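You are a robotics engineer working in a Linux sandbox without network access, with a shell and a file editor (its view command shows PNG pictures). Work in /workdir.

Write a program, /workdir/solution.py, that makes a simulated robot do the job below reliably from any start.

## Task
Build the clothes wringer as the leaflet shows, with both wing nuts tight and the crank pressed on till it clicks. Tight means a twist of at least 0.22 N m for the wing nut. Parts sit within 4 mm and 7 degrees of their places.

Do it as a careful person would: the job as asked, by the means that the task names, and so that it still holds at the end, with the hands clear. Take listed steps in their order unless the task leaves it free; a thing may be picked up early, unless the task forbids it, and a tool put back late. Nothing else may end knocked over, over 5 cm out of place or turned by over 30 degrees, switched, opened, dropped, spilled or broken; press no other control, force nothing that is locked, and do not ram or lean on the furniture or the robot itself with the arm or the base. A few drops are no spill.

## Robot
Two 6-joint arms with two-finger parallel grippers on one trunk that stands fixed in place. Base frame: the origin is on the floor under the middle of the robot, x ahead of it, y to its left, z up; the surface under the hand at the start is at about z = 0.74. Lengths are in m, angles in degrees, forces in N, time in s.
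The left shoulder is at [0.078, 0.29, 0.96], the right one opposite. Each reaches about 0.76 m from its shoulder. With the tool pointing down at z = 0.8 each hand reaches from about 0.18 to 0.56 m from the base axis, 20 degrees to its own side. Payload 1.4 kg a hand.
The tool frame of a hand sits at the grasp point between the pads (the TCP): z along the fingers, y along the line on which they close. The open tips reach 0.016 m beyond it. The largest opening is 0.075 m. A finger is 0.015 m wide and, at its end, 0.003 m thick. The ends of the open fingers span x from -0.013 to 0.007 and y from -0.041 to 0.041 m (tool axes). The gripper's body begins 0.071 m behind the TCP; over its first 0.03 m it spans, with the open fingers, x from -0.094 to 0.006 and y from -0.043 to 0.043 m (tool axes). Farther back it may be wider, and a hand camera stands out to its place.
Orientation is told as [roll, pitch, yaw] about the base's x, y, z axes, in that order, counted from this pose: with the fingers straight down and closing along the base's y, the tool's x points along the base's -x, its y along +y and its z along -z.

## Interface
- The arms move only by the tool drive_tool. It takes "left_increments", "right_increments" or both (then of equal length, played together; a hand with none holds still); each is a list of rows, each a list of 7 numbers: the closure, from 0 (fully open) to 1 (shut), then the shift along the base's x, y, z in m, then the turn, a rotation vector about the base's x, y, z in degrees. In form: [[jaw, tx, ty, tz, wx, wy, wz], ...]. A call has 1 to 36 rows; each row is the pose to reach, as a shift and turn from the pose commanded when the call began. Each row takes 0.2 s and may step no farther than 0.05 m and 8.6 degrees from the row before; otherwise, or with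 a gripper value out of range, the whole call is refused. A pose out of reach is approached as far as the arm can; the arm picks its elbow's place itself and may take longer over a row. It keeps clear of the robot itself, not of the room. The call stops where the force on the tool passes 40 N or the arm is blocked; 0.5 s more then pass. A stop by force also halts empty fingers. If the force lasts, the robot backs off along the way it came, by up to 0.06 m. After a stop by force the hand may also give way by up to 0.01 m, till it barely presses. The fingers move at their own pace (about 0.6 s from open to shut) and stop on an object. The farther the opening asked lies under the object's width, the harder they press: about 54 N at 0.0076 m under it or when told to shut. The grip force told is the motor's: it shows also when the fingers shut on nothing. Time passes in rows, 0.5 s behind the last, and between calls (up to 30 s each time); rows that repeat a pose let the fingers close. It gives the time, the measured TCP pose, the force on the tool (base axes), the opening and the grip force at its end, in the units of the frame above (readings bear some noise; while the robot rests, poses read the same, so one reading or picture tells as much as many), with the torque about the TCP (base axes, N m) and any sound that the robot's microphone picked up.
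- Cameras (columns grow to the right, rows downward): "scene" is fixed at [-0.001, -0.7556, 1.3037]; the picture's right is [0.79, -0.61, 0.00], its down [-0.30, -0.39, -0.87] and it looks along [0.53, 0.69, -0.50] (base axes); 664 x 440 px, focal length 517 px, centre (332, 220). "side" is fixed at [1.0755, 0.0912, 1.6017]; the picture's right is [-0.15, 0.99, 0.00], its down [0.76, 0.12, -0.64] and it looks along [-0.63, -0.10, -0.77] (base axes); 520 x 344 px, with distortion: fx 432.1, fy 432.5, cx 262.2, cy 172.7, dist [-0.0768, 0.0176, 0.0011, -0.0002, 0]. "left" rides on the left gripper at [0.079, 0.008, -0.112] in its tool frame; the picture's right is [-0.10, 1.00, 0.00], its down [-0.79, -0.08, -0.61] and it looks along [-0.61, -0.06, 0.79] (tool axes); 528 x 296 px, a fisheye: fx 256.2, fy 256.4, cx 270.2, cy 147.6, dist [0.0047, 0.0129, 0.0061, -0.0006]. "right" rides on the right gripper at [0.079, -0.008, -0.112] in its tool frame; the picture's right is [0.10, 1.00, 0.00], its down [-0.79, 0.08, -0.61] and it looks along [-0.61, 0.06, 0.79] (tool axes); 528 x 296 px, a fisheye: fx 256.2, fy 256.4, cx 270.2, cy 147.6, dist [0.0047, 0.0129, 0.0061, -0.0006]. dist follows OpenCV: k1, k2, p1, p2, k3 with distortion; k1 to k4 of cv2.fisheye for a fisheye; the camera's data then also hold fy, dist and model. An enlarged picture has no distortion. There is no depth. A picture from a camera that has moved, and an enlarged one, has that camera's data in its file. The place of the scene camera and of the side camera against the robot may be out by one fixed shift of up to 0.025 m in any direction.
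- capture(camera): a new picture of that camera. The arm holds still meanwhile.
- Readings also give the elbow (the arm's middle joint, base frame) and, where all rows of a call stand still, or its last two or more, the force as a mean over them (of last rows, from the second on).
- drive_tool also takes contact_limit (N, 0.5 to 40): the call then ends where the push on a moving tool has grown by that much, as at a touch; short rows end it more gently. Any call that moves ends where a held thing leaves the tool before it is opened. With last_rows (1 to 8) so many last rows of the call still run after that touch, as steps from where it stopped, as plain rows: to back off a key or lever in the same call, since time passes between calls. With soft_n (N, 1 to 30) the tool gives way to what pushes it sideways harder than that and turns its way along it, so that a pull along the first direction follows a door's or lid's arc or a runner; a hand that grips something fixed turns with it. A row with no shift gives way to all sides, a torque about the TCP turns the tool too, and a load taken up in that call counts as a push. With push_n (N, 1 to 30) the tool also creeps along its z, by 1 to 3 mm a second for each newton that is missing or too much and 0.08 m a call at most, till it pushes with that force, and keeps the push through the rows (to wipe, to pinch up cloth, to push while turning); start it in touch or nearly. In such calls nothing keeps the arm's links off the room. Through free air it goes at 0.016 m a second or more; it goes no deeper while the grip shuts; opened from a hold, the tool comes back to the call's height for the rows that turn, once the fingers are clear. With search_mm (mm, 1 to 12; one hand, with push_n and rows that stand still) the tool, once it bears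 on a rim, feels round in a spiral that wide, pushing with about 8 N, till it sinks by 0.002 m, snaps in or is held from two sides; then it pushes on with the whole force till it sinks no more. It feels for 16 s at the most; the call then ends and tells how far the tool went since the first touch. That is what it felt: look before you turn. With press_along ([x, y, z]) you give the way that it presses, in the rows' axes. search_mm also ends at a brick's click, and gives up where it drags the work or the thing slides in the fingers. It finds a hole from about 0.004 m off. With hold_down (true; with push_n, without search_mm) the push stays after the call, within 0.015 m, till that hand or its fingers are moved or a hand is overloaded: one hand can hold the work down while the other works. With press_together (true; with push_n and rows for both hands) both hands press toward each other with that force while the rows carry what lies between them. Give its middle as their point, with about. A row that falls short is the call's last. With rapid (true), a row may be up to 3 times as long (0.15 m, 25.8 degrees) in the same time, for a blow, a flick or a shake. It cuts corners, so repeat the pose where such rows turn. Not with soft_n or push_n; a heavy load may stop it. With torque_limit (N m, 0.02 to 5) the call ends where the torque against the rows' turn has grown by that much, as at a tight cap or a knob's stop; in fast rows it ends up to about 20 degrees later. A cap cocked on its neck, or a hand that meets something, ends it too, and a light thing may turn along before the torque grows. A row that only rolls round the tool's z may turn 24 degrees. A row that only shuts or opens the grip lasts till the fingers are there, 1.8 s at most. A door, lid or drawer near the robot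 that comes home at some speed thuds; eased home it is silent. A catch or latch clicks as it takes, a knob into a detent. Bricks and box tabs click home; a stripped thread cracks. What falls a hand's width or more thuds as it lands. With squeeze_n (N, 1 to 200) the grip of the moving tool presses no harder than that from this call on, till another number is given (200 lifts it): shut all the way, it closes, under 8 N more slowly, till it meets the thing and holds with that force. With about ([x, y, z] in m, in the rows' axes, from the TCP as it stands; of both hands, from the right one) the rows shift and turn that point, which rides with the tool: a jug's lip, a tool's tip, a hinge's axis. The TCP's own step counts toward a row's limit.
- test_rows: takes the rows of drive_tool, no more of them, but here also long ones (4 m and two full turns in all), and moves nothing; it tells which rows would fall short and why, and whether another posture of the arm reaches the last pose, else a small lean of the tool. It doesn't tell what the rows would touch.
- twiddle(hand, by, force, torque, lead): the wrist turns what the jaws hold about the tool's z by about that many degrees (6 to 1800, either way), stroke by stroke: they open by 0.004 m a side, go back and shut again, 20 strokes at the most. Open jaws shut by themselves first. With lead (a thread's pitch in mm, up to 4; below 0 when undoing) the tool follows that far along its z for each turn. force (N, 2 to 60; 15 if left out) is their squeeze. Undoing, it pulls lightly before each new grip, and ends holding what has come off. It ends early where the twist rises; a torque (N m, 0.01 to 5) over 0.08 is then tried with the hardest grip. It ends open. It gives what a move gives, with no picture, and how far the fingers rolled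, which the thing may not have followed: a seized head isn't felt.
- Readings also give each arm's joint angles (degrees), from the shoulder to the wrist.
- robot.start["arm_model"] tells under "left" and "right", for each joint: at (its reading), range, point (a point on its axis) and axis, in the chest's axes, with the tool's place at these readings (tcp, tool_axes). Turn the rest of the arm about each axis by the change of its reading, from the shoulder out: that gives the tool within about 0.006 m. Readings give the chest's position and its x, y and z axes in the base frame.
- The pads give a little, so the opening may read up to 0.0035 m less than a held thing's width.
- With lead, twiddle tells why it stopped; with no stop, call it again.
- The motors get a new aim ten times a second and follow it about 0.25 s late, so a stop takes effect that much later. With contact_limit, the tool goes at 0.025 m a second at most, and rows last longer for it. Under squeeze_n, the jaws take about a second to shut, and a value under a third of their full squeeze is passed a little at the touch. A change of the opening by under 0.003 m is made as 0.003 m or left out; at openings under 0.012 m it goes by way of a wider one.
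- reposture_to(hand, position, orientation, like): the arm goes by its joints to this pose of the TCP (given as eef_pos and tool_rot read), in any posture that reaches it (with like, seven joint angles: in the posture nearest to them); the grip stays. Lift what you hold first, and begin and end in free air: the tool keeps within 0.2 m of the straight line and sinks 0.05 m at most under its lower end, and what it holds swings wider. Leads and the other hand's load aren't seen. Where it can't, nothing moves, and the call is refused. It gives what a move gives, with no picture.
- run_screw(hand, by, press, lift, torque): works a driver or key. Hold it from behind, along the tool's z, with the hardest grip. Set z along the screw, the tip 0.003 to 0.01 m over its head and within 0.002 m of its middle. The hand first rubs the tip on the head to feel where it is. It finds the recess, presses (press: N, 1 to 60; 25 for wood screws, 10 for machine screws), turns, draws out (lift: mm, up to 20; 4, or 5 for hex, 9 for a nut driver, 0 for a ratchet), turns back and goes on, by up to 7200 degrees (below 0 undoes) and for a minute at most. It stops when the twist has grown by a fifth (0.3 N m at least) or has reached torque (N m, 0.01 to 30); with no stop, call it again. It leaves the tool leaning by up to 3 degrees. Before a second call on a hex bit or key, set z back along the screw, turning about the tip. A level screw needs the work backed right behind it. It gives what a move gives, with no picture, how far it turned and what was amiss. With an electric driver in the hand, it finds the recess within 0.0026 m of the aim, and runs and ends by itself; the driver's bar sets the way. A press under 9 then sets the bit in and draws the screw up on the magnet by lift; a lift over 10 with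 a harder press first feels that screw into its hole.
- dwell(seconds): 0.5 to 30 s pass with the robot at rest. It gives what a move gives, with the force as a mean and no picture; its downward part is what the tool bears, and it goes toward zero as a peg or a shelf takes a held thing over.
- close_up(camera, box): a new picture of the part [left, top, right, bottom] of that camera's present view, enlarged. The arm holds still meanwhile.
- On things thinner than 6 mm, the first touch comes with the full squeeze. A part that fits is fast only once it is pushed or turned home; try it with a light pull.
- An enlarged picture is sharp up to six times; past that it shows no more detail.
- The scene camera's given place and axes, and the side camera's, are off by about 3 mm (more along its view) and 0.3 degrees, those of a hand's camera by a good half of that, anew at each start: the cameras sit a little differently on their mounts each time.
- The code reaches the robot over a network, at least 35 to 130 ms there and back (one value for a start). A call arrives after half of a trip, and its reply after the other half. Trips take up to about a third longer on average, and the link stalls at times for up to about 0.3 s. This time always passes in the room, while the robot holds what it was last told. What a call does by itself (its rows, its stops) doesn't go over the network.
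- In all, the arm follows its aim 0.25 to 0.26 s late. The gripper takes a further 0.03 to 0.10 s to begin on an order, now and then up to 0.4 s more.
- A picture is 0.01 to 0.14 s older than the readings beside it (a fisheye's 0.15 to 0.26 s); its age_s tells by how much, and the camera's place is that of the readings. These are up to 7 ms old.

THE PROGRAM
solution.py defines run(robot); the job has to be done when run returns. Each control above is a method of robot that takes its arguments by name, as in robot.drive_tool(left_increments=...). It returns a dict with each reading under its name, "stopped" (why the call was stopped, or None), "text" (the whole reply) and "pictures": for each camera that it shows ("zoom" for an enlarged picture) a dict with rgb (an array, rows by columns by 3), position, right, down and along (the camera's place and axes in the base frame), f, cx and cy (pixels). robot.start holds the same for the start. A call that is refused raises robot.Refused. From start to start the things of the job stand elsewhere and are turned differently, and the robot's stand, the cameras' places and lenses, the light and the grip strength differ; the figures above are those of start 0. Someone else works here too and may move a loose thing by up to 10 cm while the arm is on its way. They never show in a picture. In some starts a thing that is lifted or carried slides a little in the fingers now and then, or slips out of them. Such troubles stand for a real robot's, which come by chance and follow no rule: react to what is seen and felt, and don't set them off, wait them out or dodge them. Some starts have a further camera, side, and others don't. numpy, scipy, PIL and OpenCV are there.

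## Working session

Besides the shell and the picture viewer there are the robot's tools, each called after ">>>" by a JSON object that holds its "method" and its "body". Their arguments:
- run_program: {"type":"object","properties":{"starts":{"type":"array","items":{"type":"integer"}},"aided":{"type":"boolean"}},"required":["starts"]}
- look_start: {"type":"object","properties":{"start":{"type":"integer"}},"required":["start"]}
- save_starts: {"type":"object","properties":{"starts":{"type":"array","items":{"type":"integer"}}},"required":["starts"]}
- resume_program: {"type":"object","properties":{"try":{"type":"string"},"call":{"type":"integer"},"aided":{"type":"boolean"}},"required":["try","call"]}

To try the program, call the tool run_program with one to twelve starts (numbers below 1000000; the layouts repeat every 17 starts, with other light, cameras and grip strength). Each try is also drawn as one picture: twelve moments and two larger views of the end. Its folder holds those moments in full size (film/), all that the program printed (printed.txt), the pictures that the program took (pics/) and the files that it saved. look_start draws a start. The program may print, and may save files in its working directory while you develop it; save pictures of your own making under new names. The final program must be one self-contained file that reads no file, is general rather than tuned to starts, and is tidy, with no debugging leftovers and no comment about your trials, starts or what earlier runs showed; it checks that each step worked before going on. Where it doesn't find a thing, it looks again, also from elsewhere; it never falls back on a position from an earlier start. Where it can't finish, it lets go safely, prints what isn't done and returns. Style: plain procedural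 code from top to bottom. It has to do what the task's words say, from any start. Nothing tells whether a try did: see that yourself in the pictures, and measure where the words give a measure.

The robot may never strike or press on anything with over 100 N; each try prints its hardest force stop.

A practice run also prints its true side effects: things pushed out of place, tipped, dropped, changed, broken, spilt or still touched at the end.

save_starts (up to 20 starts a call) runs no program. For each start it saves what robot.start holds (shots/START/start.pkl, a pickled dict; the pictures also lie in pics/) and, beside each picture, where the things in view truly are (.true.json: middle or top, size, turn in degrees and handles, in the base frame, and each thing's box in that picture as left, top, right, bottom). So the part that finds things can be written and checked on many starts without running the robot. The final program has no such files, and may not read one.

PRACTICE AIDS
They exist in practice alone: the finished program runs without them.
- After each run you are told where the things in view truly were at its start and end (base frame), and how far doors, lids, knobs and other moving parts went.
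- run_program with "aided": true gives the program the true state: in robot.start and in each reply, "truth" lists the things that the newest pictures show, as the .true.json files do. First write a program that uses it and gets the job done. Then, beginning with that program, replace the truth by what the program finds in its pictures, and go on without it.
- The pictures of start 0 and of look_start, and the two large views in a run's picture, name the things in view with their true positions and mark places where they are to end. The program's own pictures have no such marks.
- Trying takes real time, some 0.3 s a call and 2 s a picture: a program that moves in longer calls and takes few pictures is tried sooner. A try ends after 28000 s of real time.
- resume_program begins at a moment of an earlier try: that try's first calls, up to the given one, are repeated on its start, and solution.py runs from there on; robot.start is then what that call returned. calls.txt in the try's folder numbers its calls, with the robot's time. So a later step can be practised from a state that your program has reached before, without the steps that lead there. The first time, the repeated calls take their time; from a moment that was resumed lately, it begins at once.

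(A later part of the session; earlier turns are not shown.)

```bash
cd /workdir; wc -l src/*.py; ls runs | tail -20; ls dev
```

```text
   203 src/10_geometry.py
   156 src/20_models.py
   201 src/30_vision.py
   204 src/40_arms.py
   266 src/50_motion.py
   168 src/60_sight.py
   232 src/65_search.py
   138 src/70_survey.py
   293 src/75_grips.py
    45 src/80_seats.py
   219 src/85_handling.py
   104 src/88_nuts.py
    83 src/89_crank.py
   194 src/90_fitting.py
    87 src/95_job.py
  2593 total
029_start0
030_start0
031_start0
032_start0
033_start0
034_start0
035_start0
036_start0
037_start0
038_start2
038_start4
038_start9
039_start2
040_start2
041_start17
041_start18
041_start19
041_start23
041_start25
041_start26
arm_err.py
arm_fit.py
armerr.pkl
build.py
cal_big.py
cal_board.py
cal_frame.py
cal_frame2.py
cal_pan.py
cal_small.py
cal_spring.py
cal_spring2.py
dims.py
dims2.py
dry.sh
e1.py
e2.py
e3.py
e4.py
e5.py
ex.py
fake.py
fake2.py
fing.py
fing2.py
frameP.pkl
hook.py
hook2.py
kin.py
kin_.py
lg.sh
ov.py
play.py
se.py
sheet.py
stat.py
sub.py
sv.py
t1.py
t10.py
t11.py
t12.py
t13.py
t14.py
t15.py
t16.py
t17.py
t18.py
t19.py
t2.py
t20.py
t3.py
t4.py
t5.py
t6.py
t7.py
t8.py
t9.py
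tools.py
tri.py
x1.py
x2.py
x3.py
x4.py
x5.py
x6.py
x7.py
```

```bash
cd /workdir; cat src/10_geometry.py src/20_models.py
```

```text
"""Builds the clothes wringer of the leaflet with both arms.

Every part has a solid model. The models are fitted to the edges in the cameras' pictures, which gives the
poses of the parts and, from the frame, the true poses of the hands. Grips are chosen by reach and clearance.
Lengths are in m (the models' drawings in mm), angles in degrees, poses are 4 x 4 matrices in the base frame.
"""
from functools import cache
from types import SimpleNamespace

import cv2
import numpy as np
from scipy.ndimage import minimum_filter1d
from scipy.spatial import ConvexHull
from scipy.spatial.transform import Rotation

MM = 0.001
X, Y, Z = np.eye(3)


# ---------------------------------------------------------------- poses

def pose(position=(0, 0, 0), rotation=np.eye(3)):
    """One pose, or many from many positions or rotations."""
    matrix = np.zeros(np.broadcast_shapes(np.shape(position)[:-1], rotation.shape[:-2]) + (4, 4))
    matrix[..., :3, :3], matrix[..., :3, 3], matrix[..., 3, 3] = rotation, position, 1
    return matrix


def rot(axis, degrees=1.0):
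    return Rotation.from_rotvec(np.radians(degrees)[..., None] * np.asarray(axis, float)).as_matrix()


def turn(axis, degrees=1.0):
    return pose(rotation=rot(axis, degrees))


def inverse(matrix):
    return np.linalg.inv(matrix)


def apply(matrix, points):
    """Carries a point or a list of points by a pose, or a list of points by each of many poses."""
    shift = matrix[:3, 3] if matrix.ndim == 2 else matrix[:, None, :3, 3]
    return np.asarray(points) @ np.swapaxes(matrix[..., :3, :3], -1, -2) + shift


def unit(vectors):
    return vectors / (np.linalg.norm(vectors, axis=-1, keepdims=True) + 1e-12)


def shifted(matrix, shift):
    return pose(shift) @ matrix


def difference(target, start):
    """The shift and the rotation vector (degrees) that lead from start to target, in base axes."""
    spin = Rotation.from_matrix(target[:3, :3] @ start[:3, :3].T).as_rotvec(degrees=True)
    return target[:3, 3] - start[:3, 3], spin


def moved(start, shift, spin):
    return pose(start[..., :3, 3] + shift, rot(spin) @ start[..., :3, :3])


def about(place, motion):
    """A motion given in the axes of a pose, as a motion in the base frame."""
    return place @ motion @ inverse(place)


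def gap(first, second):
    shift, spin = difference(first, second)
    return np.linalg.norm(shift), np.linalg.norm(spin)


def blend(start, target, share):
    shift, spin = difference(target, start)
    return moved(start, share * shift, share * spin)


# ---------------------------------------------------------------- solid models

def prism(outline, low, high, axis=2):
    """Corners of a convex outline drawn out along an axis."""
    return np.array([np.insert(np.array(point, float), axis, end) for point in outline for end in (low, high)])


def block(x, y, z):
    return np.array([(a, b, c) for a in x for b in y for c in z], float)


def lathe(profile, centre=(0, 0), axis=2, sides=20):
    """Corners of a convex turned shape; the profile lists (place along the axis, radius)."""
    angles = np.arange(sides) * 2 * np.pi / sides
    return np.array([np.insert(centre + radius * np.array([np.cos(a), np.sin(a)]), axis, place)
                     for place, radius in profile for a in angles])


def depth_in(planes, points):
    """How far points lie outside a convex solid (negative inside)."""
    return (points @ planes[:, :3].T + planes[:, 3]).max(axis=-1)


def make_model(shapes, spacing=1.5, marks=(), above=-np.inf):
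    """A union of convex shapes with points sampled on their edges above a height. Marks add edges but no matter."""
    hulls = [ConvexHull(shape * MM) for shape in list(shapes) + list(marks)]
    solids = [np.unique(np.round(np.vstack([hull.equations, np.c_[np.eye(3), -hull.max_bound], np.c_[-np.eye(3), hull.min_bound]]), 6), axis=0)
              for hull in hulls[:len(shapes)]]
    rows = []
    for index, hull in enumerate(hulls):
        samples = []
        for face, neighbours in enumerate(hull.neighbors):
            for corner, other in enumerate(neighbours):
                first, second = hull.equations[face, :3], hull.equations[other, :3]
                if other < face or first @ second > 0.9995:
                    continue
                a, b = hull.points[np.delete(hull.simplices[face], corner)]
                length = np.linalg.norm(b - a)
                count = max(1, round(length / (spacing * MM)))
                for share in (np.arange(count) + 0.5) / count:
                    samples.append([*(a + share * (b - a)), *(b - a) / length, *first, *second, length / count])
        samples = np.array(samples)
        points, first, second = samples[:, :3], samples[:, 6:9], samples[:, 9:12]
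        sharp = (first * second).sum(1) < 0.85
        covered = np.zeros((3, len(points)), bool)
        for probe, way in enumerate((first + second, first - second, second - first)):
            for planes in solids[:index] + solids[index + 1:] if index < len(solids) else ():
                covered[probe] |= depth_in(planes, points + 0.3 * MM * unit(way)) < 0
        keep = np.where(sharp, covered.sum(0) % 2 == 0, ~covered[0])
        rows.append(np.column_stack([samples, sharp, (points[:, 2] > above * MM) | (index >= len(solids))])[keep])
    rows = np.vstack(rows)
    corners = [hull.points[hull.vertices] for hull in hulls[:len(shapes)]]
    middles = np.array([(c.min(0) + c.max(0)) / 2 for c in corners])
    everything = np.vstack(corners)
    outline = np.vstack([everything, rows[:, :3]])
    outline = outline[np.unique(np.round(outline / (2 * spacing * MM)), axis=0, return_index=True)[1]]
    rows = rows[rows[:, 14] > 0]
    return SimpleNamespace(
        points=rows[:, :3], tangents=rows[:, 3:6], first=rows[:, 6:9], second=rows[:, 9:12],
        lengths=rows[:, 12], sharp=rows[:, 13] > 0, solids=solids, middles=middles, outline=outline, pieces=corners, holes=(),
        corners=everything[ConvexHull(everything).vertices], boxes=np.array([(c.min(0), c.max(0)) for c in corners]),
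        radii=np.array([np.linalg.norm(c - m, axis=1).max() for c, m in zip(corners, middles)]),
        centre=(everything.min(0) + everything.max(0)) / 2, size=np.linalg.norm(np.ptp(everything, axis=0)) / 2)


def hidden(model, eye, points):
    """Which of the points the model hides from the eye, all in the model's frame."""
    result = np.zeros(len(points), bool)
    rays = eye - points
    lengths = (rays * rays).sum(1)
    for planes, middle, radius in zip(model.solids, model.middles, model.radii):
        share = np.clip(((middle - points) * rays).sum(1) / lengths, 0, 1)
        near = np.flatnonzero(~result & (((points + share[:, None] * rays - middle) ** 2).sum(1) < radius ** 2))
        if len(near):
            height = points[near] @ planes[:, :3].T + planes[:, 3] + 0.15 * MM
            slope = rays[near] @ planes[:, :3].T + 1e-12
            crossing = -height / slope
            result[near] = np.where(slope < 0, crossing, 0).max(1).clip(0) < np.where(slope > 0, crossing, 1).min(1)
    return result


def screened(bodies, eye, points):
    """Which of the points any of the bodies, a list of (model, pose), hides from the eye."""
    result = np.zeros(len(points), bool)
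    for model, place in bodies:
        back = inverse(place)
        result[~result] = hidden(model, apply(back, eye), apply(back, points[~result]))
    return result


def distances(model, points, cap):
    """How far points lie from the model, up to the cap, all in the model's frame."""
    flat = points.reshape(-1, 3)
    result = np.full(len(flat), cap)
    near = np.arange(len(flat))
    for axis, (low, high) in enumerate(zip(model.boxes[:, 0].min(0), model.boxes[:, 1].max(0))):
        near = near[np.abs(flat[near, axis] - (low + high) / 2) < (high - low) / 2 + cap]
    columns = flat[near].T.copy()
    for planes, (low, high) in zip(model.solids, model.boxes) if len(near) else ():
        inside = near[((columns > low[:, None] - cap) & (columns < high[:, None] + cap)).all(0)]
        if len(inside):
            result[inside] = np.minimum(result[inside], depth_in(planes, flat[inside]))
    return result.reshape(points.shape[:-1])


def clearance(movers, places, obstacles, cap=0.012):
    """The least distance, up to the cap, between the movers at each of their places and the obstacles.

    Movers and obstacles are lists of (model, pose); the movers' poses are relative to the places.
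    """
    result = np.full(len(places), cap)
    for model, offset in movers:
        poses = places @ offset
        centres = apply(poses, model.centre[None])[:, 0]
        for other, place in obstacles:
            local = apply(inverse(place), centres)[:, None]
            apart = np.maximum(other.boxes[:, 0] - local, local - other.boxes[:, 1]).clip(0)
            near = np.flatnonzero((np.linalg.norm(apart, axis=2).min(1) < model.size + cap) & (result > -2 * MM))
            for some in np.array_split(near, len(near) // 300 + 1) if len(near) else ():
                relative = inverse(place) @ poses[some]
                ours = distances(other, apply(relative, model.outline), cap).min(1)
                theirs = distances(model, apply(inverse(relative), other.outline), cap).min(1)
                result[some] = np.minimum.reduce([result[some], ours, theirs])
    return result


# ---------------------------------------------------------------- the parts, drawn in mm

def rounded(xs, ys, radius):
    """The outline of a rectangle with rounded corners."""
    corners = ((xs[1] - radius, ys[1] - radius), (xs[0] + radius, ys[1] - radius),
               (xs[0] + radius, ys[0] + radius), (xs[1] - radius, ys[0] + radius))
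    return np.array([(x + radius * np.cos(angle), y + radius * np.sin(angle)) for quarter, (x, y) in enumerate(corners)
                     for angle in (quarter + np.linspace(0, 1, 5)) * np.pi / 2])


def frame_model():
    """Origin under the middle of the base, x away from the robot, the rollers along y."""
    shapes = [block((-74.2, 74.2), (-149.5, 149.5), (1, 11.6))]
    for side in (1, -1):
        cheek = (side * 117.2, side * 134.7)
        shapes.append(prism([(-65.5, 11.6), (65.5, 11.6), (27.4, 69.3), (-27.4, 69.3)], *cheek, axis=1))
        shapes.append(block((side * 53, side * 56), (-60.5, 60.5), (11.6, 15.6)))
        shapes.append(block((-29, 29), (side * 103, side * 106), (11.6, 15.6)))
        for way in (1, -1):
            shapes.append(block((way * 14.35, way * 27), cheek, (69.3, 184.7)))
            shapes.append(prism([(way * 27, 66.3), (way * 27, 96.9), (way * 74.8, 96.9), (way * 74.8, 89.3)], *cheek, axis=1))
            shapes.append(lathe([(96.9, 2.9), (108.5, 2.9), (111.5, 1.8)], (way * 56.5, side * 126), sides=14))
            stud = [(184.7, 2.9), (205, 2.9), (205.8, 2.3)] if side != way else [(184.7, 2.9), (193.3, 2.9), (196.3, 1.8)]
            shapes.append(lathe(stud, (way * 20.7, side * 126), sides=14))
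    return make_model(shapes)


def bearing_model(height, groove_above, groove_below, extra=()):
    """Origin under the middle, the shaft's grooves along y."""
    arc = np.linspace(0, np.pi, 9)
    xs, cuts = np.r_[-12.1, -6.8 * np.cos(arc), 12.1], np.r_[0, 6.8 * np.sin(arc), 0]
    shapes = [prism([(xs[k], z) for k in (n, n + 1) for z in (groove_below * cuts[k], height - groove_above * cuts[k])],
                    -13.5, 13.5, axis=1) for n in range(len(xs) - 1)]
    shapes += [block((a * 12.1, a * 18.9), (b * 9.8, b * 13.5), (0, height)) for a in (1, -1) for b in (1, -1)]
    return make_model(shapes + list(extra), 1.0)


def roller_model(with_crank_end):
    """Origin in the middle, the axis along y, the crank's end at -y."""
    shapes = [lathe([(-110, 19.5), (-107.5, 22), (107.5, 22), (110, 19.5)], axis=1, sides=28),
              lathe([(-152.7 if with_crank_end else -142, 6.1), (142, 6.1)], axis=1)]
    if with_crank_end:
        shapes.append(lathe([(-170, 3.5), (-167.6, 4.65), (-152.7, 4.65)], axis=1))
    return make_model(shapes)


def plank_model(width, thickness, holes):
    """Origin under the middle, the length along y."""
    marks = [lathe([(thickness - 0.1, 3.7), (thickness, 3.7)], (x, y), sides=16) for x in holes for y in (126, -126)]
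    model = make_model([block((-width / 2, width / 2), (-140, 140), (0, thickness))], marks=marks)
    model.holes = block(holes, (126, -126), (thickness,)) * MM
    return model


def pan_model():
    """Origin under the middle, the length along y. It is so shiny that only the edges of its rim and its floor show."""
    ring = rounded((-50, 50), (-100, 100), 8)
    inner = ring * (49.2 / 50, 99.2 / 100)
    walls = [prism([ring[k - 1], ring[k], inner[k], inner[k - 1]], 1, 22) for k in range(len(ring))]
    return make_model(walls + [prism(ring, 0, 1)], 2.5, [prism(rounded((-48, 48), (-98, 98), 5), 3, 3.1)], above=20)


def spring_model(spin):
    """Origin under the middle, the axis along z. Its edges are those of the wire; a core hides the far side."""
    def normal(turns, around):
        angle = 2 * np.pi * turns + np.radians(spin)
        return np.column_stack([np.cos(angle) * np.cos(around), np.sin(angle) * np.cos(around), np.sin(around)])

    def surface(turns, around):
        height = np.interp(turns, (0, 0.72, 6.28, 7), (1.1, 1.2, 29.4, 29.5))
        return MM * (7.1 * normal(turns, 0 * around) + np.outer(height, Z) + 1.2 * normal(turns, around))

    rows = []
    for arounds, along, across, length in ((np.arange(12) / 2, 0, 0.25, 1.2), (np.arange(-2, 3) / 2, 1 / 72, 0, 1.2)):
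        turns, around = (grid.ravel() for grid in np.meshgrid(np.arange(0, 7, 1 / 36), arounds * np.pi / 3))
        step = along, across * np.pi / 3
        points = surface(turns, around)
        rows.append(np.column_stack([points, unit(surface(turns + step[1] / 100, around + step[0]) - points),
                                     normal(turns - step[0], around - step[1]), normal(turns + step[0], around + step[1]),
                                     np.full(len(points), length * MM)]))
    rows = np.vstack(rows)
    model = make_model([lathe([(0, 8.3), (30.6, 8.3)])], 1.0)
    model.points, model.tangents, model.first, model.second = np.split(rows[:, :12], 4, axis=1)
    model.lengths, model.sharp = rows[:, 12], np.zeros(len(rows), bool)
    model.solids = make_model([lathe([(2.5, 5.6), (28, 5.6)])]).solids
    return model


def nut_model():
    """Origin under the hub, the axis along z, the wings along x."""
    wing = [(6.4, 2.3), (17.5, 9.2), (17.8, 12), (17.7, 19), (15.5, 20.9), (11.2, 20.5), (5.9, 9.8)]
    shapes = [prism([(way * x, z) for x, z in wing], -2, 2, axis=1) for way in (1, -1)]
    return make_model(shapes + [lathe([(0, 7.8), (11, 7.8)], sides=24)], 0.7, [lathe([(-0.05, 3.3), (11.05, 3.3)], sides=16)])


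def crank_model():
    """Origin at the bottom of the socket, which opens toward +y; the arm hangs along -z."""
    plate = prism(rounded((-10.5, 10.5), (-61.5, 10.5), 5.2), -5.7, 0, axis=1)
    hub = lathe([(0, 10.7), (18.3, 10.7)], axis=1)
    handle = lathe([(-5.7, 6.3), (-15.9, 10.6), (-55.6, 10.6), (-61.5, 8)], (0, -54.5), axis=1)
    return make_model([plate, hub, handle], 1.0, [lathe([(18.2, 6.2), (18.3, 6.2)], axis=1)])


def finger_model(side):
    """In tool axes, with the pad's face at y = 0."""
    sections = [(16, 6.5, -0.3, 0, 1.9), (4, 6.8, -10.6, 0, 4.3), (-10, 7.2, -23.7, 0.6, 6.3),
                (-25, 7.6, -37, 1.4, 11.1), (-40, 8, -48.2, 2.2, 17.2), (-52, 8.4, -69.1, 2.8, 22.1),
                (-62, 8.6, -93.7, 3.3, 22.5), (-71, 8.6, -93.7, 3.3, 22.5)]
    rings = [block((front, back), (side * inner, side * outer), (z,)) for z, front, back, inner, outer in sections]
    return make_model([np.vstack(pair) for pair in zip(rings, rings[1:])], 1.2)


def hand_model():
    """The gripper behind its fingers, in tool axes."""
    return make_model([block((-92, 7), (-44, 44), (-88, -65)), lathe([(-195, 30), (-88, 30)], (-44, 0), sides=10),
                       block((-100, -70), (-17, 17), (-122, -88))], 2.5)


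def camera_model():
    """A hand's camera on its stalk, in tool axes."""
    return make_model([block((-16, 70), (-12, 12), (-126, -114)),
                       prism([(63, -121), (83, -105.5), (98, -125), (78, -140.5)], -21, 21, axis=1)], 2.5)


def stand_model():
    """The robot's platform, its mast and the feet of its arms in the base frame, with the berth that the arms give them."""
    feet = [lathe([(865, 62), (1030, 58)], (65, y), sides=8) for y in (300, -300)]
    return make_model([block((-100, 168), (-470, 470), (770, 865)), block((-100, 10), (-50, 50), (865, 1500)), *feet], 8)


FRAME = frame_model()
FINGERS = {side: finger_model(side) for side in (1, -1)}
HAND = hand_model()
CAMERA = camera_model()
STAND = stand_model()
WRIST = make_model([block((-40, 38), (-38, 38), (-38, 110)), block((-104, -40), (-36, 36), (25, 112))], 5)
FOREARM = make_model([block((-85, 42), (-42, 42), (-35, 225))], 6)
LEAFLET = make_model([prism([(115, 0), (265, 290), (400, 290), (400, 0)], -290, 290, axis=1)], 12)
COILS = [spring_model(spin) for spin in range(0, 360, 30)]
WEIGHTS = {'grey roller': 5.4, 'cream roller': 5.0, 'bridge': 1.3, 'feed board': 0.8, 'drip pan': 1.0, 'crank': 0.8}
MODELS = {
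    'drip pan': pan_model(),
    'bottom bearing': bearing_model(20, 1, 0),
    'tall bearing': bearing_model(45, 1, 1),
    'pinned bearing': bearing_model(18, 0, 1, [lathe([(18, 5), (28.8, 5), (32, 3.6)])]),
    'grey roller': roller_model(True),
    'cream roller': roller_model(False),
    'spring': COILS[0],
    'bridge': plank_model(56, 12, (20.7, -20.7)),
    'feed board': plank_model(46, 10, (0,)),
    'wing nut': nut_model(),
    'crank': crank_model(),
    'parts board': make_model([block((-60, 60), (-166, 166), (0, 8))], 2.5),
}
```

```bash
cd /workdir; cat src/30_vision.py src/60_sight.py
```

```text
# ---------------------------------------------------------------- fitting models to pictures

def make_view(picture):
    axes = np.column_stack([picture['right'], picture['down'], picture['along']])
    tones = cv2.GaussianBlur(np.log(picture['rgb'].astype(np.float32) + 25), (0, 0), 0.7)
    return SimpleNamespace(rgb=picture['rgb'], tones=tones, f=picture['f'], cx=picture['cx'], cy=picture['cy'],
                           pose=pose(picture['position'], Rotation.from_matrix(axes).as_matrix()),
                           screens=[], responses={})


def project(view, points):
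    local = apply(inverse(view.pose), points)
    return local[..., :2] / np.maximum(local[..., 2:], 0.01) * view.f + (view.cx - 0.5, view.cy - 0.5)


def in_picture(view, pixels, border=4):
    return ((pixels > border) & (pixels < np.array(view.rgb.shape[1::-1]) - 1 - border)).all(-1)


def visible_edges(view, model, place, screens=(), most=500, anywhere=False):
    """Indices of the model's edge samples that the view shows; with anywhere, if nothing else were in the way."""
    eye = apply(inverse(place), view.pose[:3, 3])
    rays = unit(eye - model.points)
    first, second = (rays * model.first).sum(1), (rays * model.second).sum(1)
    shown = np.where(model.sharp, np.maximum(first, second) > 0, first * second < 0)
    shown &= np.abs((rays * model.tangents).sum(1)) < 0.97
    index = np.flatnonzero(shown)
    if not anywhere:
        index = index[in_picture(view, project(view, apply(place, model.points[index])))]
    index = index[::len(index) // (2 * most) + 1]
    index = index[~hidden(model, eye, model.points[index])]
    if not anywhere:
        index = index[~screened(list(screens) + view.screens, view.pose[:3, 3], apply(place, model.points[index]))]
    return index


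def edge_pixels(view, points, tangents):
    """Where edge samples lie in the picture, and the edges' normals there."""
    pixels = project(view, points)
    ways = unit(project(view, points + 0.1 * MM * tangents) - pixels)
    return pixels, ways[..., ::-1] * (1, -1)


def edge_slopes(view, points, normals, pivot):
    """How many pixels edge samples move along their normals for a shift of the pivot and a turn about it."""
    local = apply(inverse(view.pose), points)
    pull = np.column_stack([normals, -(normals * local[:, :2]).sum(1) / local[:, 2]])
    pull = pull * view.f / local[:, 2:] @ view.pose[:3, :3].T
    return np.hstack([pull, np.cross(points - pivot, pull)])


def edge_candidates(view, pixels, normals, reach):
    """The edges that cross each sample's normal: their offsets in pixels and their strengths from 0 to 1."""
    across = np.arange(-reach - 2, reach + 3)[None, :, None, None] * normals[:, None, None]
    along = np.arange(-4, 5, 2)[None, None, :, None] * (normals[:, ::-1] * (1, -1))[:, None, None]
    grid = (pixels[:, None, None] + across + along).astype(np.float32).reshape(len(pixels), -1, 2)
    strips = cv2.remap(view.tones, grid, None, cv2.INTER_LINEAR, borderMode=cv2.BORDER_REPLICATE)
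    strips = strips.reshape(len(pixels), -1, 5, 3)
    steps = strips[:, 2:] - strips[:, :-2]
    mean = steps.mean(2)
    slope = np.sqrt((mean ** 2).mean(2))
    scatter = np.sqrt(((steps - mean[:, :, None]) ** 2).mean((2, 3)))
    before, here, after = slope[:, :-2], slope[:, 1:-1], slope[:, 2:]
    offsets = np.arange(-reach, reach + 1) + ((after - before) / (4 * here - 2 * before - 2 * after + 1e-9)).clip(-1, 1)
    strengths = here ** 2 / (here ** 2 + 0.035 ** 2 + 2 * scatter[:, 1:-1] ** 2)
    return offsets, strengths * ((here >= before) & (here > after))


def refine(views, bodies, pivot, slack, reaches=(12, 5, 3), screens=()):
    """Moves rigidly joined bodies, a list of (model, pose), until their edges meet the pictures' edges.

    The slack is the 6 x 6 spread of the shift of the pivot and of the turn about it (radians) that is
    believed possible. Returns the motion, the share of the edges that were met and the information gained.
    """
    belief = np.linalg.inv(slack)
    total, information, met, seen = np.zeros(6), belief, 0.0, 0.0
    motion = np.eye(4)
    for reach in reaches:
        slopes, offsets, strengths, weights = [], [], [], []
        placed = [(model, motion @ place) for model, place in bodies]
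        for view in views:
            for number, (model, place) in enumerate(placed):
                index = visible_edges(view, model, place, list(screens) + placed[:number] + placed[number + 1:])
                if len(index) < 3:
                    continue
                points = apply(place, model.points[index])
                pixels, normals = edge_pixels(view, points, model.tangents[index] @ place[:3, :3].T)
                slopes.append(edge_slopes(view, points, normals, pivot + total[:3]))
                found = edge_candidates(view, pixels, normals, reach)
                offsets.append(found[0])
                strengths.append(found[1])
                weights.append((model.lengths[index] * view.f / apply(inverse(view.pose), points)[:, 2] / 8).clip(0, 1))
        if not slopes:
            return SimpleNamespace(motion=motion, score=0.0, count=0.0, information=0 * belief)
        slopes, offsets, strengths, weights = map(np.concatenate, (slopes, offsets, strengths, weights))
        step = np.zeros(6)
        for width in np.geomspace(max(reach / 2, 1.2), max(reach / 6, 1.0), 7):
            misses = offsets - (slopes @ step)[:, None]
            likely = strengths * np.exp(-0.5 * (misses / width) ** 2)
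            trust = weights * likely.sum(1) / (likely.sum(1) + 0.25) / (2 * width) ** 2
            miss = (likely * misses).sum(1) / (likely.sum(1) + 1e-9)
            information = slopes.T * trust @ slopes + belief
            step += np.linalg.solve(information, slopes.T @ (trust * miss) - belief @ (total + step))
        misses = offsets - (slopes @ step)[:, None]
        met, seen = weights @ (strengths * np.exp(-0.5 * (misses / 1.5) ** 2)).max(1), weights.sum()
        motion = moved(pose(pivot + total[:3]), step[:3], np.degrees(step[3:])) @ pose(-pivot - total[:3]) @ motion
        total += step
    return SimpleNamespace(motion=motion, score=met / seen, count=seen, information=information - belief)


def spread_of(shift, degrees, axes=np.eye(3)):
    """A 6 x 6 spread from the uncertainties along and about three axes."""
    result = np.zeros((6, 6))
    result[:3, :3] = axes * (np.ones(3) * shift) ** 2 @ axes.T
    result[3:, 3:] = axes * np.radians(np.ones(3) * degrees) ** 2 @ axes.T
    return result


def responses(view, shrink):
    """Maps of how clear an edge is near each pixel, for eight directions, on a smaller picture."""
    if shrink not in view.responses:
        small = cv2.resize(view.tones, None, fx=1 / shrink, fy=1 / shrink, interpolation=cv2.INTER_AREA)
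        dx, dy = cv2.Sobel(small, cv2.CV_32F, 1, 0) / 4, cv2.Sobel(small, cv2.CV_32F, 0, 1) / 4
        xx, xy, yy = (dx * dx).mean(2), (dx * dy).mean(2), (dy * dy).mean(2)
        power = xx + yy
        clear = power / (power + 0.06 ** 2 + 0.7 * cv2.GaussianBlur(power, (0, 0), 2.5))
        maps = []
        for angle in np.arange(8) * np.pi / 8:
            c, s = np.cos(angle), np.sin(angle)
            agree = (c * c * xx + 2 * c * s * xy + s * s * yy) / (power + 1e-9)
            layer = cv2.dilate((clear * agree ** 4).astype(np.float32), np.ones((2, 2)))
            maps.append(cv2.GaussianBlur(layer, (0, 0), 0.8))
        view.responses[shrink] = np.array(maps)
    return view.responses[shrink]


def slide_scores(view, points, tangents, reach, shrink):
    """How well edge samples fit for each shift across the picture of up to reach small pixels."""
    pixels, normals = edge_pixels(view, points, tangents)
    maps = responses(view, shrink)
    ways = np.round(np.arctan2(normals[:, 1], normals[:, 0]) * 8 / np.pi).astype(int) % 8
    cells = np.round((pixels + 0.5) / shrink).astype(int)
    steps = np.arange(-reach, reach + 1)
    rows = (cells[:, 1, None] + steps).clip(0, maps.shape[1] - 1)
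    columns = (cells[:, 0, None] + steps).clip(0, maps.shape[2] - 1)
    return maps[ways[:, None, None], rows[:, :, None], columns[:, None, :]].mean(0)


def best_shifts(scores, count):
    """The highest separate peaks of a map of slide_scores, as (score, shift in small pixels)."""
    rows, columns = np.nonzero(scores >= cv2.dilate(scores, np.ones((5, 5))))
    order = np.argsort(-scores[rows, columns])[:count]
    return [(scores[rows[k], columns[k]], np.array([columns[k], rows[k]]) - len(scores) // 2) for k in order]


def sideways(view, point, pixels):
    """The shift, square to the view, that moves a point by so many pixels."""
    return view.pose[:3, :2] @ pixels * apply(inverse(view.pose), point)[2] / view.f


def either_way(span, step):
    count = round(min(span / step, 4))
    return np.linspace(-span, span, 2 * count + 1) if count else [0]


def register(view, body, pivot, slack, screens=(), tries=3):
    """Like refine for one body in one view, where it may lie as far off as the slack allows.

    It tries out shifts across the picture together with the two other motions that warp the body's image most.
    """
    model, place = body
    index = visible_edges(view, model, place, screens)
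    if len(index) < 10:
        return SimpleNamespace(motion=np.eye(4), score=0.0, count=0.0, information=0 * slack)
    index = index[::len(index) // 250 + 1]
    points, tangents = apply(place, model.points[index]), model.tangents[index] @ place[:3, :3].T
    across, sight = view.pose[:3, :2], unit(pivot - view.pose[:3, 3])
    depth = max(0.05, apply(inverse(view.pose), pivot)[2])
    reach = min(120, 2 * np.sqrt(np.trace(across.T @ slack[:3, :3] @ across)) * view.f / depth)
    shrink = int(np.clip(reach / 20, 2, 4))
    others = np.column_stack([np.r_[sight, 0, 0, 0], np.eye(6)[:, 3:]])
    others = others @ np.linalg.cholesky(others.T @ slack @ others)
    normals = edge_pixels(view, points, tangents)[1]
    warps = edge_slopes(view, points, normals, pivot) @ others
    _, sizes, modes = np.linalg.svd(warps - normals @ np.linalg.lstsq(normals, warps, rcond=0.05)[0], full_matrices=False)
    steps = 1.5 * shrink * np.sqrt(len(points)) / sizes
    guesses = []
    for first in either_way(1.8, steps[0]):
        for second in either_way(1.5, steps[1]):
            twist = others @ (first * modes[0] + second * modes[1])
            start = moved(pose(pivot), twist[:3], np.degrees(twist[3:])) @ pose(-pivot)
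            scores = slide_scores(view, apply(start, points), tangents @ start[:3, :3].T, int(reach / shrink) + 1, shrink)
            guesses += [(score, shifted(start, sideways(view, pivot, shift * shrink))) for score, shift in best_shifts(scores, tries)]
    fits = []
    for _, guess in sorted(guesses, key=lambda entry: -entry[0])[:tries]:
        fit = refine([view], [(model, guess @ place)], apply(guess, pivot), slack, (5 * shrink, 3 * shrink, 4, 3), screens)
        fit.motion = fit.motion @ guess
        fits.append(fit)
    return max(fits, key=lambda fit: fit.score)


# ---------------------------------------------------------------- looking with the hands' cameras

GOOD_FIT = 0.42


def in_lens(arm, point):
    """Where the hand's fisheye shows a point, and whether that is within its picture."""
    local = apply(inverse(true_pose(arm) @ arm.mount), point)
    pixel = (arm.lens['cx'], arm.lens['cy']) + arm.lens['f'] * np.arctan2(np.hypot(*local[:2]), local[2]) * unit(local[:2])
    return pixel, ((pixel > 0) & (pixel < arm.lens['rgb'].shape[1::-1])).all()


def snap(arm, point, radius):
    """An enlarged picture of what lies within the radius of a point."""
    distance = np.linalg.norm(point - apply(true_pose(arm), arm.mount[:3, 3]))
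    half = np.clip(arm.lens['f'] * np.arctan2(radius, distance), 25, 145)
    middle = in_lens(arm, point)[0].clip(half, np.array(arm.lens['rgb'].shape[1::-1]) - half)
    box = [int(edge) for edge in (*(middle - half), *(middle + half))]
    view = make_view(cell.robot.close_up(camera=arm.name, box=box)['pictures']['zoom'])
    view.arm, view.reading, view.width, view.other_arm = arm, arm.reading, arm.width, arm_bodies(other_arm(arm))
    age_errors()
    update_view(view)
    return view


def update_view(view):
    tool = true_pose(view.arm, view.reading)
    view.pose = tool @ view.arm.mount
    view.screens = [(model, tool @ offset) for model, offset in gripper(view.width)[:3]] + view.other_arm


def find_fingers(arm):
    """Corrects the camera's place on the hand from where it shows the fingers."""
    view = snap(arm, apply(true_pose(arm), -0.015 * Z), 0.06)
    view.pose, view.screens = arm.mount, [(HAND, np.eye(4))]
    fit = refine([view], gripper(arm.width)[:2], arm.mount[:3, 3], spread_of(2 * MM, 0.15), (14, 8, 4, 3))
    if fit.score > 0.3:
        arm.mount = inverse(fit.motion) @ arm.mount


def effects_on(thing, pivot):
    """How the filter's errors shift a thing's point and turn the thing."""
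    effects = np.zeros((6, len(cell.errors)))
    if cell.frame in (thing, thing.holder):
        effects[:, FRAME_ERRORS] = carried(cell.frame.pose, pivot)
    elif thing.holder is not None:
        effects[:, thing.holder.errors] = error_effects(thing.holder, thing.holder.joints, pivot)
    if thing is cell.subject:
        effects[:, SUBJECT_ERRORS] = carried(place_of(thing) @ pose(thing.model.centre), pivot)
    return effects


def doubt_against_frame(thing, pivot):
    effects = effects_on(thing, pivot) - effects_on(cell.frame, pivot)
    return effects @ cell.doubt @ effects.T


def take_up(thing, shift, degrees):
    """Makes the thing the subject, its pose in doubt by so much along and about the base's axes."""
    cell.subject = thing
    set_doubt(SUBJECT_ERRORS, spread_of(shift, degrees, place_of(thing)[:3, :3].T))


def upset(thing):
    """What the filter's doubt grows by if the frame or the subject has slid on the table or between the pads, or been shifted."""
    extra, errors = np.zeros_like(cell.doubt), FRAME_ERRORS if thing is cell.frame else SUBJECT_ERRORS
    if thing.holder in cell.arms:
        extra[errors, errors] = spread_of((6 * MM, 0.5 * MM, 6 * MM), (1, 10, 1), thing.pose[:3, :3].T)
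    elif thing.holder is None and thing.model.size > 0.1:
        extra[errors, errors] = spread_of((8 * MM, 8 * MM, 0.1 * MM), (0.02, 0.02, 2), thing.pose[:3, :3].T)
    else:
        extra[errors, errors] = spread_of(6 * MM, min(10, 0.3 / thing.model.size))
    return extra


def fit_in(view, thing, doubt):
    """Fits a thing to the view near its expected pose. The evidence weighs the edges met against the surprise."""
    place = place_of(thing)
    screens = bodies_of(other for other in cell.things if other is not thing)
    shown = visible_edges(view, thing.model, place, screens)
    pivot = apply(place, thing.model.points[shown].mean(0) if len(shown) else thing.model.centre)
    effects = effects_on(thing, pivot)
    effects[:, view.arm.errors] -= error_effects(view.arm, joints_for(view.arm, view.reading), pivot)
    expected = effects @ doubt @ effects.T
    fit = register(view, (thing.model, place), pivot, 2 * expected + spread_of(0.7 * MM, 0.3), screens)
    shift, spin = difference(fit.motion @ pose(pivot), pose(pivot))
    depth = np.linalg.norm(pivot - view.pose[:3, 3])
    flaws = spread_of(depth * np.array([0.001, 0.001, 0.003]), 0.1 + 0.01 / thing.model.size, view.pose[:3, :3])
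    fit.twist, fit.effects, fit.doubt = np.r_[shift, np.radians(spin)], effects, doubt
    fit.weight = np.linalg.solve(np.eye(6) + fit.information @ (flaws + expected), fit.information)
    fit.evidence = fit.count * (fit.score - GOOD_FIT + 0.05 * (thing.kind == 'spring')) - fit.twist @ fit.weight @ fit.twist / 3
    return fit


def learn(view, fit):
    """Updates the filter, and the poses that it looks after, with a fit."""
    linked = fit.doubt @ fit.effects.T
    cell.errors += linked @ fit.weight @ fit.twist
    cell.doubt = fit.doubt - linked @ fit.weight @ linked.T
    cell.doubt = (cell.doubt + cell.doubt.T) / 2
    for body, errors, centre in ((cell.frame, FRAME_ERRORS, 0), (cell.subject, SUBJECT_ERRORS, 1)):
        if body is not None:
            pivot, twist = pose(centre * body.model.centre), cell.errors[errors]
            body.pose = body.pose @ pivot @ pose(twist[:3], rot(np.degrees(twist[3:]))) @ inverse(pivot)
        cell.errors[errors] = 0
    update_view(view)


def observe(view, thing, least=3):
    """Measures the frame or the subject in the view. Tells whether there was enough evidence of it."""
    fit = fit_in(view, thing, cell.doubt)
    if fit.count > 25 and (fit.score < 0.62 or fit.twist @ fit.weight @ fit.twist > 20):
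        bolder = fit_in(view, thing, cell.doubt + upset(thing))
        bolder.evidence -= 6 + 0.06 * bolder.count
        fit = max(fit, bolder, key=lambda fit: fit.evidence)
    if fit.evidence > least:
        learn(view, fit)
    return fit.evidence > least


def directions(leans, bearings):
    """Unit vectors that lean from the vertical by so many degrees, toward each of the bearings."""
    return [rot(Z, bearing) @ rot(Y, lean) @ Z for lean in leans for bearing in bearings]


def facing(side):
    """A rotation whose z axis points against the side."""
    return Rotation.align_vectors([-side], [Z])[0].as_matrix()


def look_from(arm, point, distance, sides, costs=None, avoid=()):
    """Moves the camera to see a point from one of the sides, the cheaper or else the earlier the better.

    Tells whether it could.
    """
    tools, merits = [], []
    for side, cost in zip(sides, np.linspace(0, 15, len(sides)) if costs is None else costs):
        for raised in (15, 5):
            tools += list(pose(point + distance * side, rot(side, np.arange(0, 360, 20)) @ facing(side) @ rot(X, -raised)))
            merits += [raised / 3 - cost] * 18
    tools = np.array(tools) @ inverse(arm.mount)
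    joints = postures_for(arm, tools)
    merits += leeway(joints).clip(None, 12) - np.abs(joints - arm.joints).max(1) / 20 - np.abs(joints[:, 5]) / 15
    movers = gripper(arm.width) + [(thing.model, thing.pose) for thing in held_by(arm)]
    usable = np.flatnonzero((leeway(joints) > 2) & (height_of(movers, tools) > cell.table + 0.03))
    usable = usable[clearance(movers, tools[usable], surroundings(arm) + list(avoid), 0.025) > 0.02]
    for index in usable[np.argsort(-merits[usable])][:30]:
        apart = clearance(arm_bodies(arm, tools[index], arm.width), np.eye(4)[None], avoid, 0.025)[0]
        postures = route(arm, tools[index]) if min(apart, room_along(arm, joints[[index]])[0]) > 0.018 else None
        if postures is not None:
            travel(arm, tools[index], postures)
            return True
    return False


def blur_from(eye, point, thing, screens):
    """The 6 x 6 spread that a close picture of a point, taken from the eye, would leave in a thing's pose."""
    view = SimpleNamespace(pose=pose(eye, facing(unit(eye - point))), f=264 / 0.06 * np.linalg.norm(eye - point), cx=264, cy=264,
                           rgb=np.empty((528, 528, 0)), screens=screens)
    place, information = place_of(thing), inverse(spread_of(0.02, 10))
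    index = visible_edges(view, thing.model, place, bodies_of(other for other in cell.things if other is not thing), most=150)
    if len(index):
        points = apply(place, thing.model.points[index])
        slopes = edge_slopes(view, points, edge_pixels(view, points, thing.model.tangents[index] @ place[:3, :3].T)[1], point)
        information += slopes.T @ slopes / 20
    return inverse(information)
```

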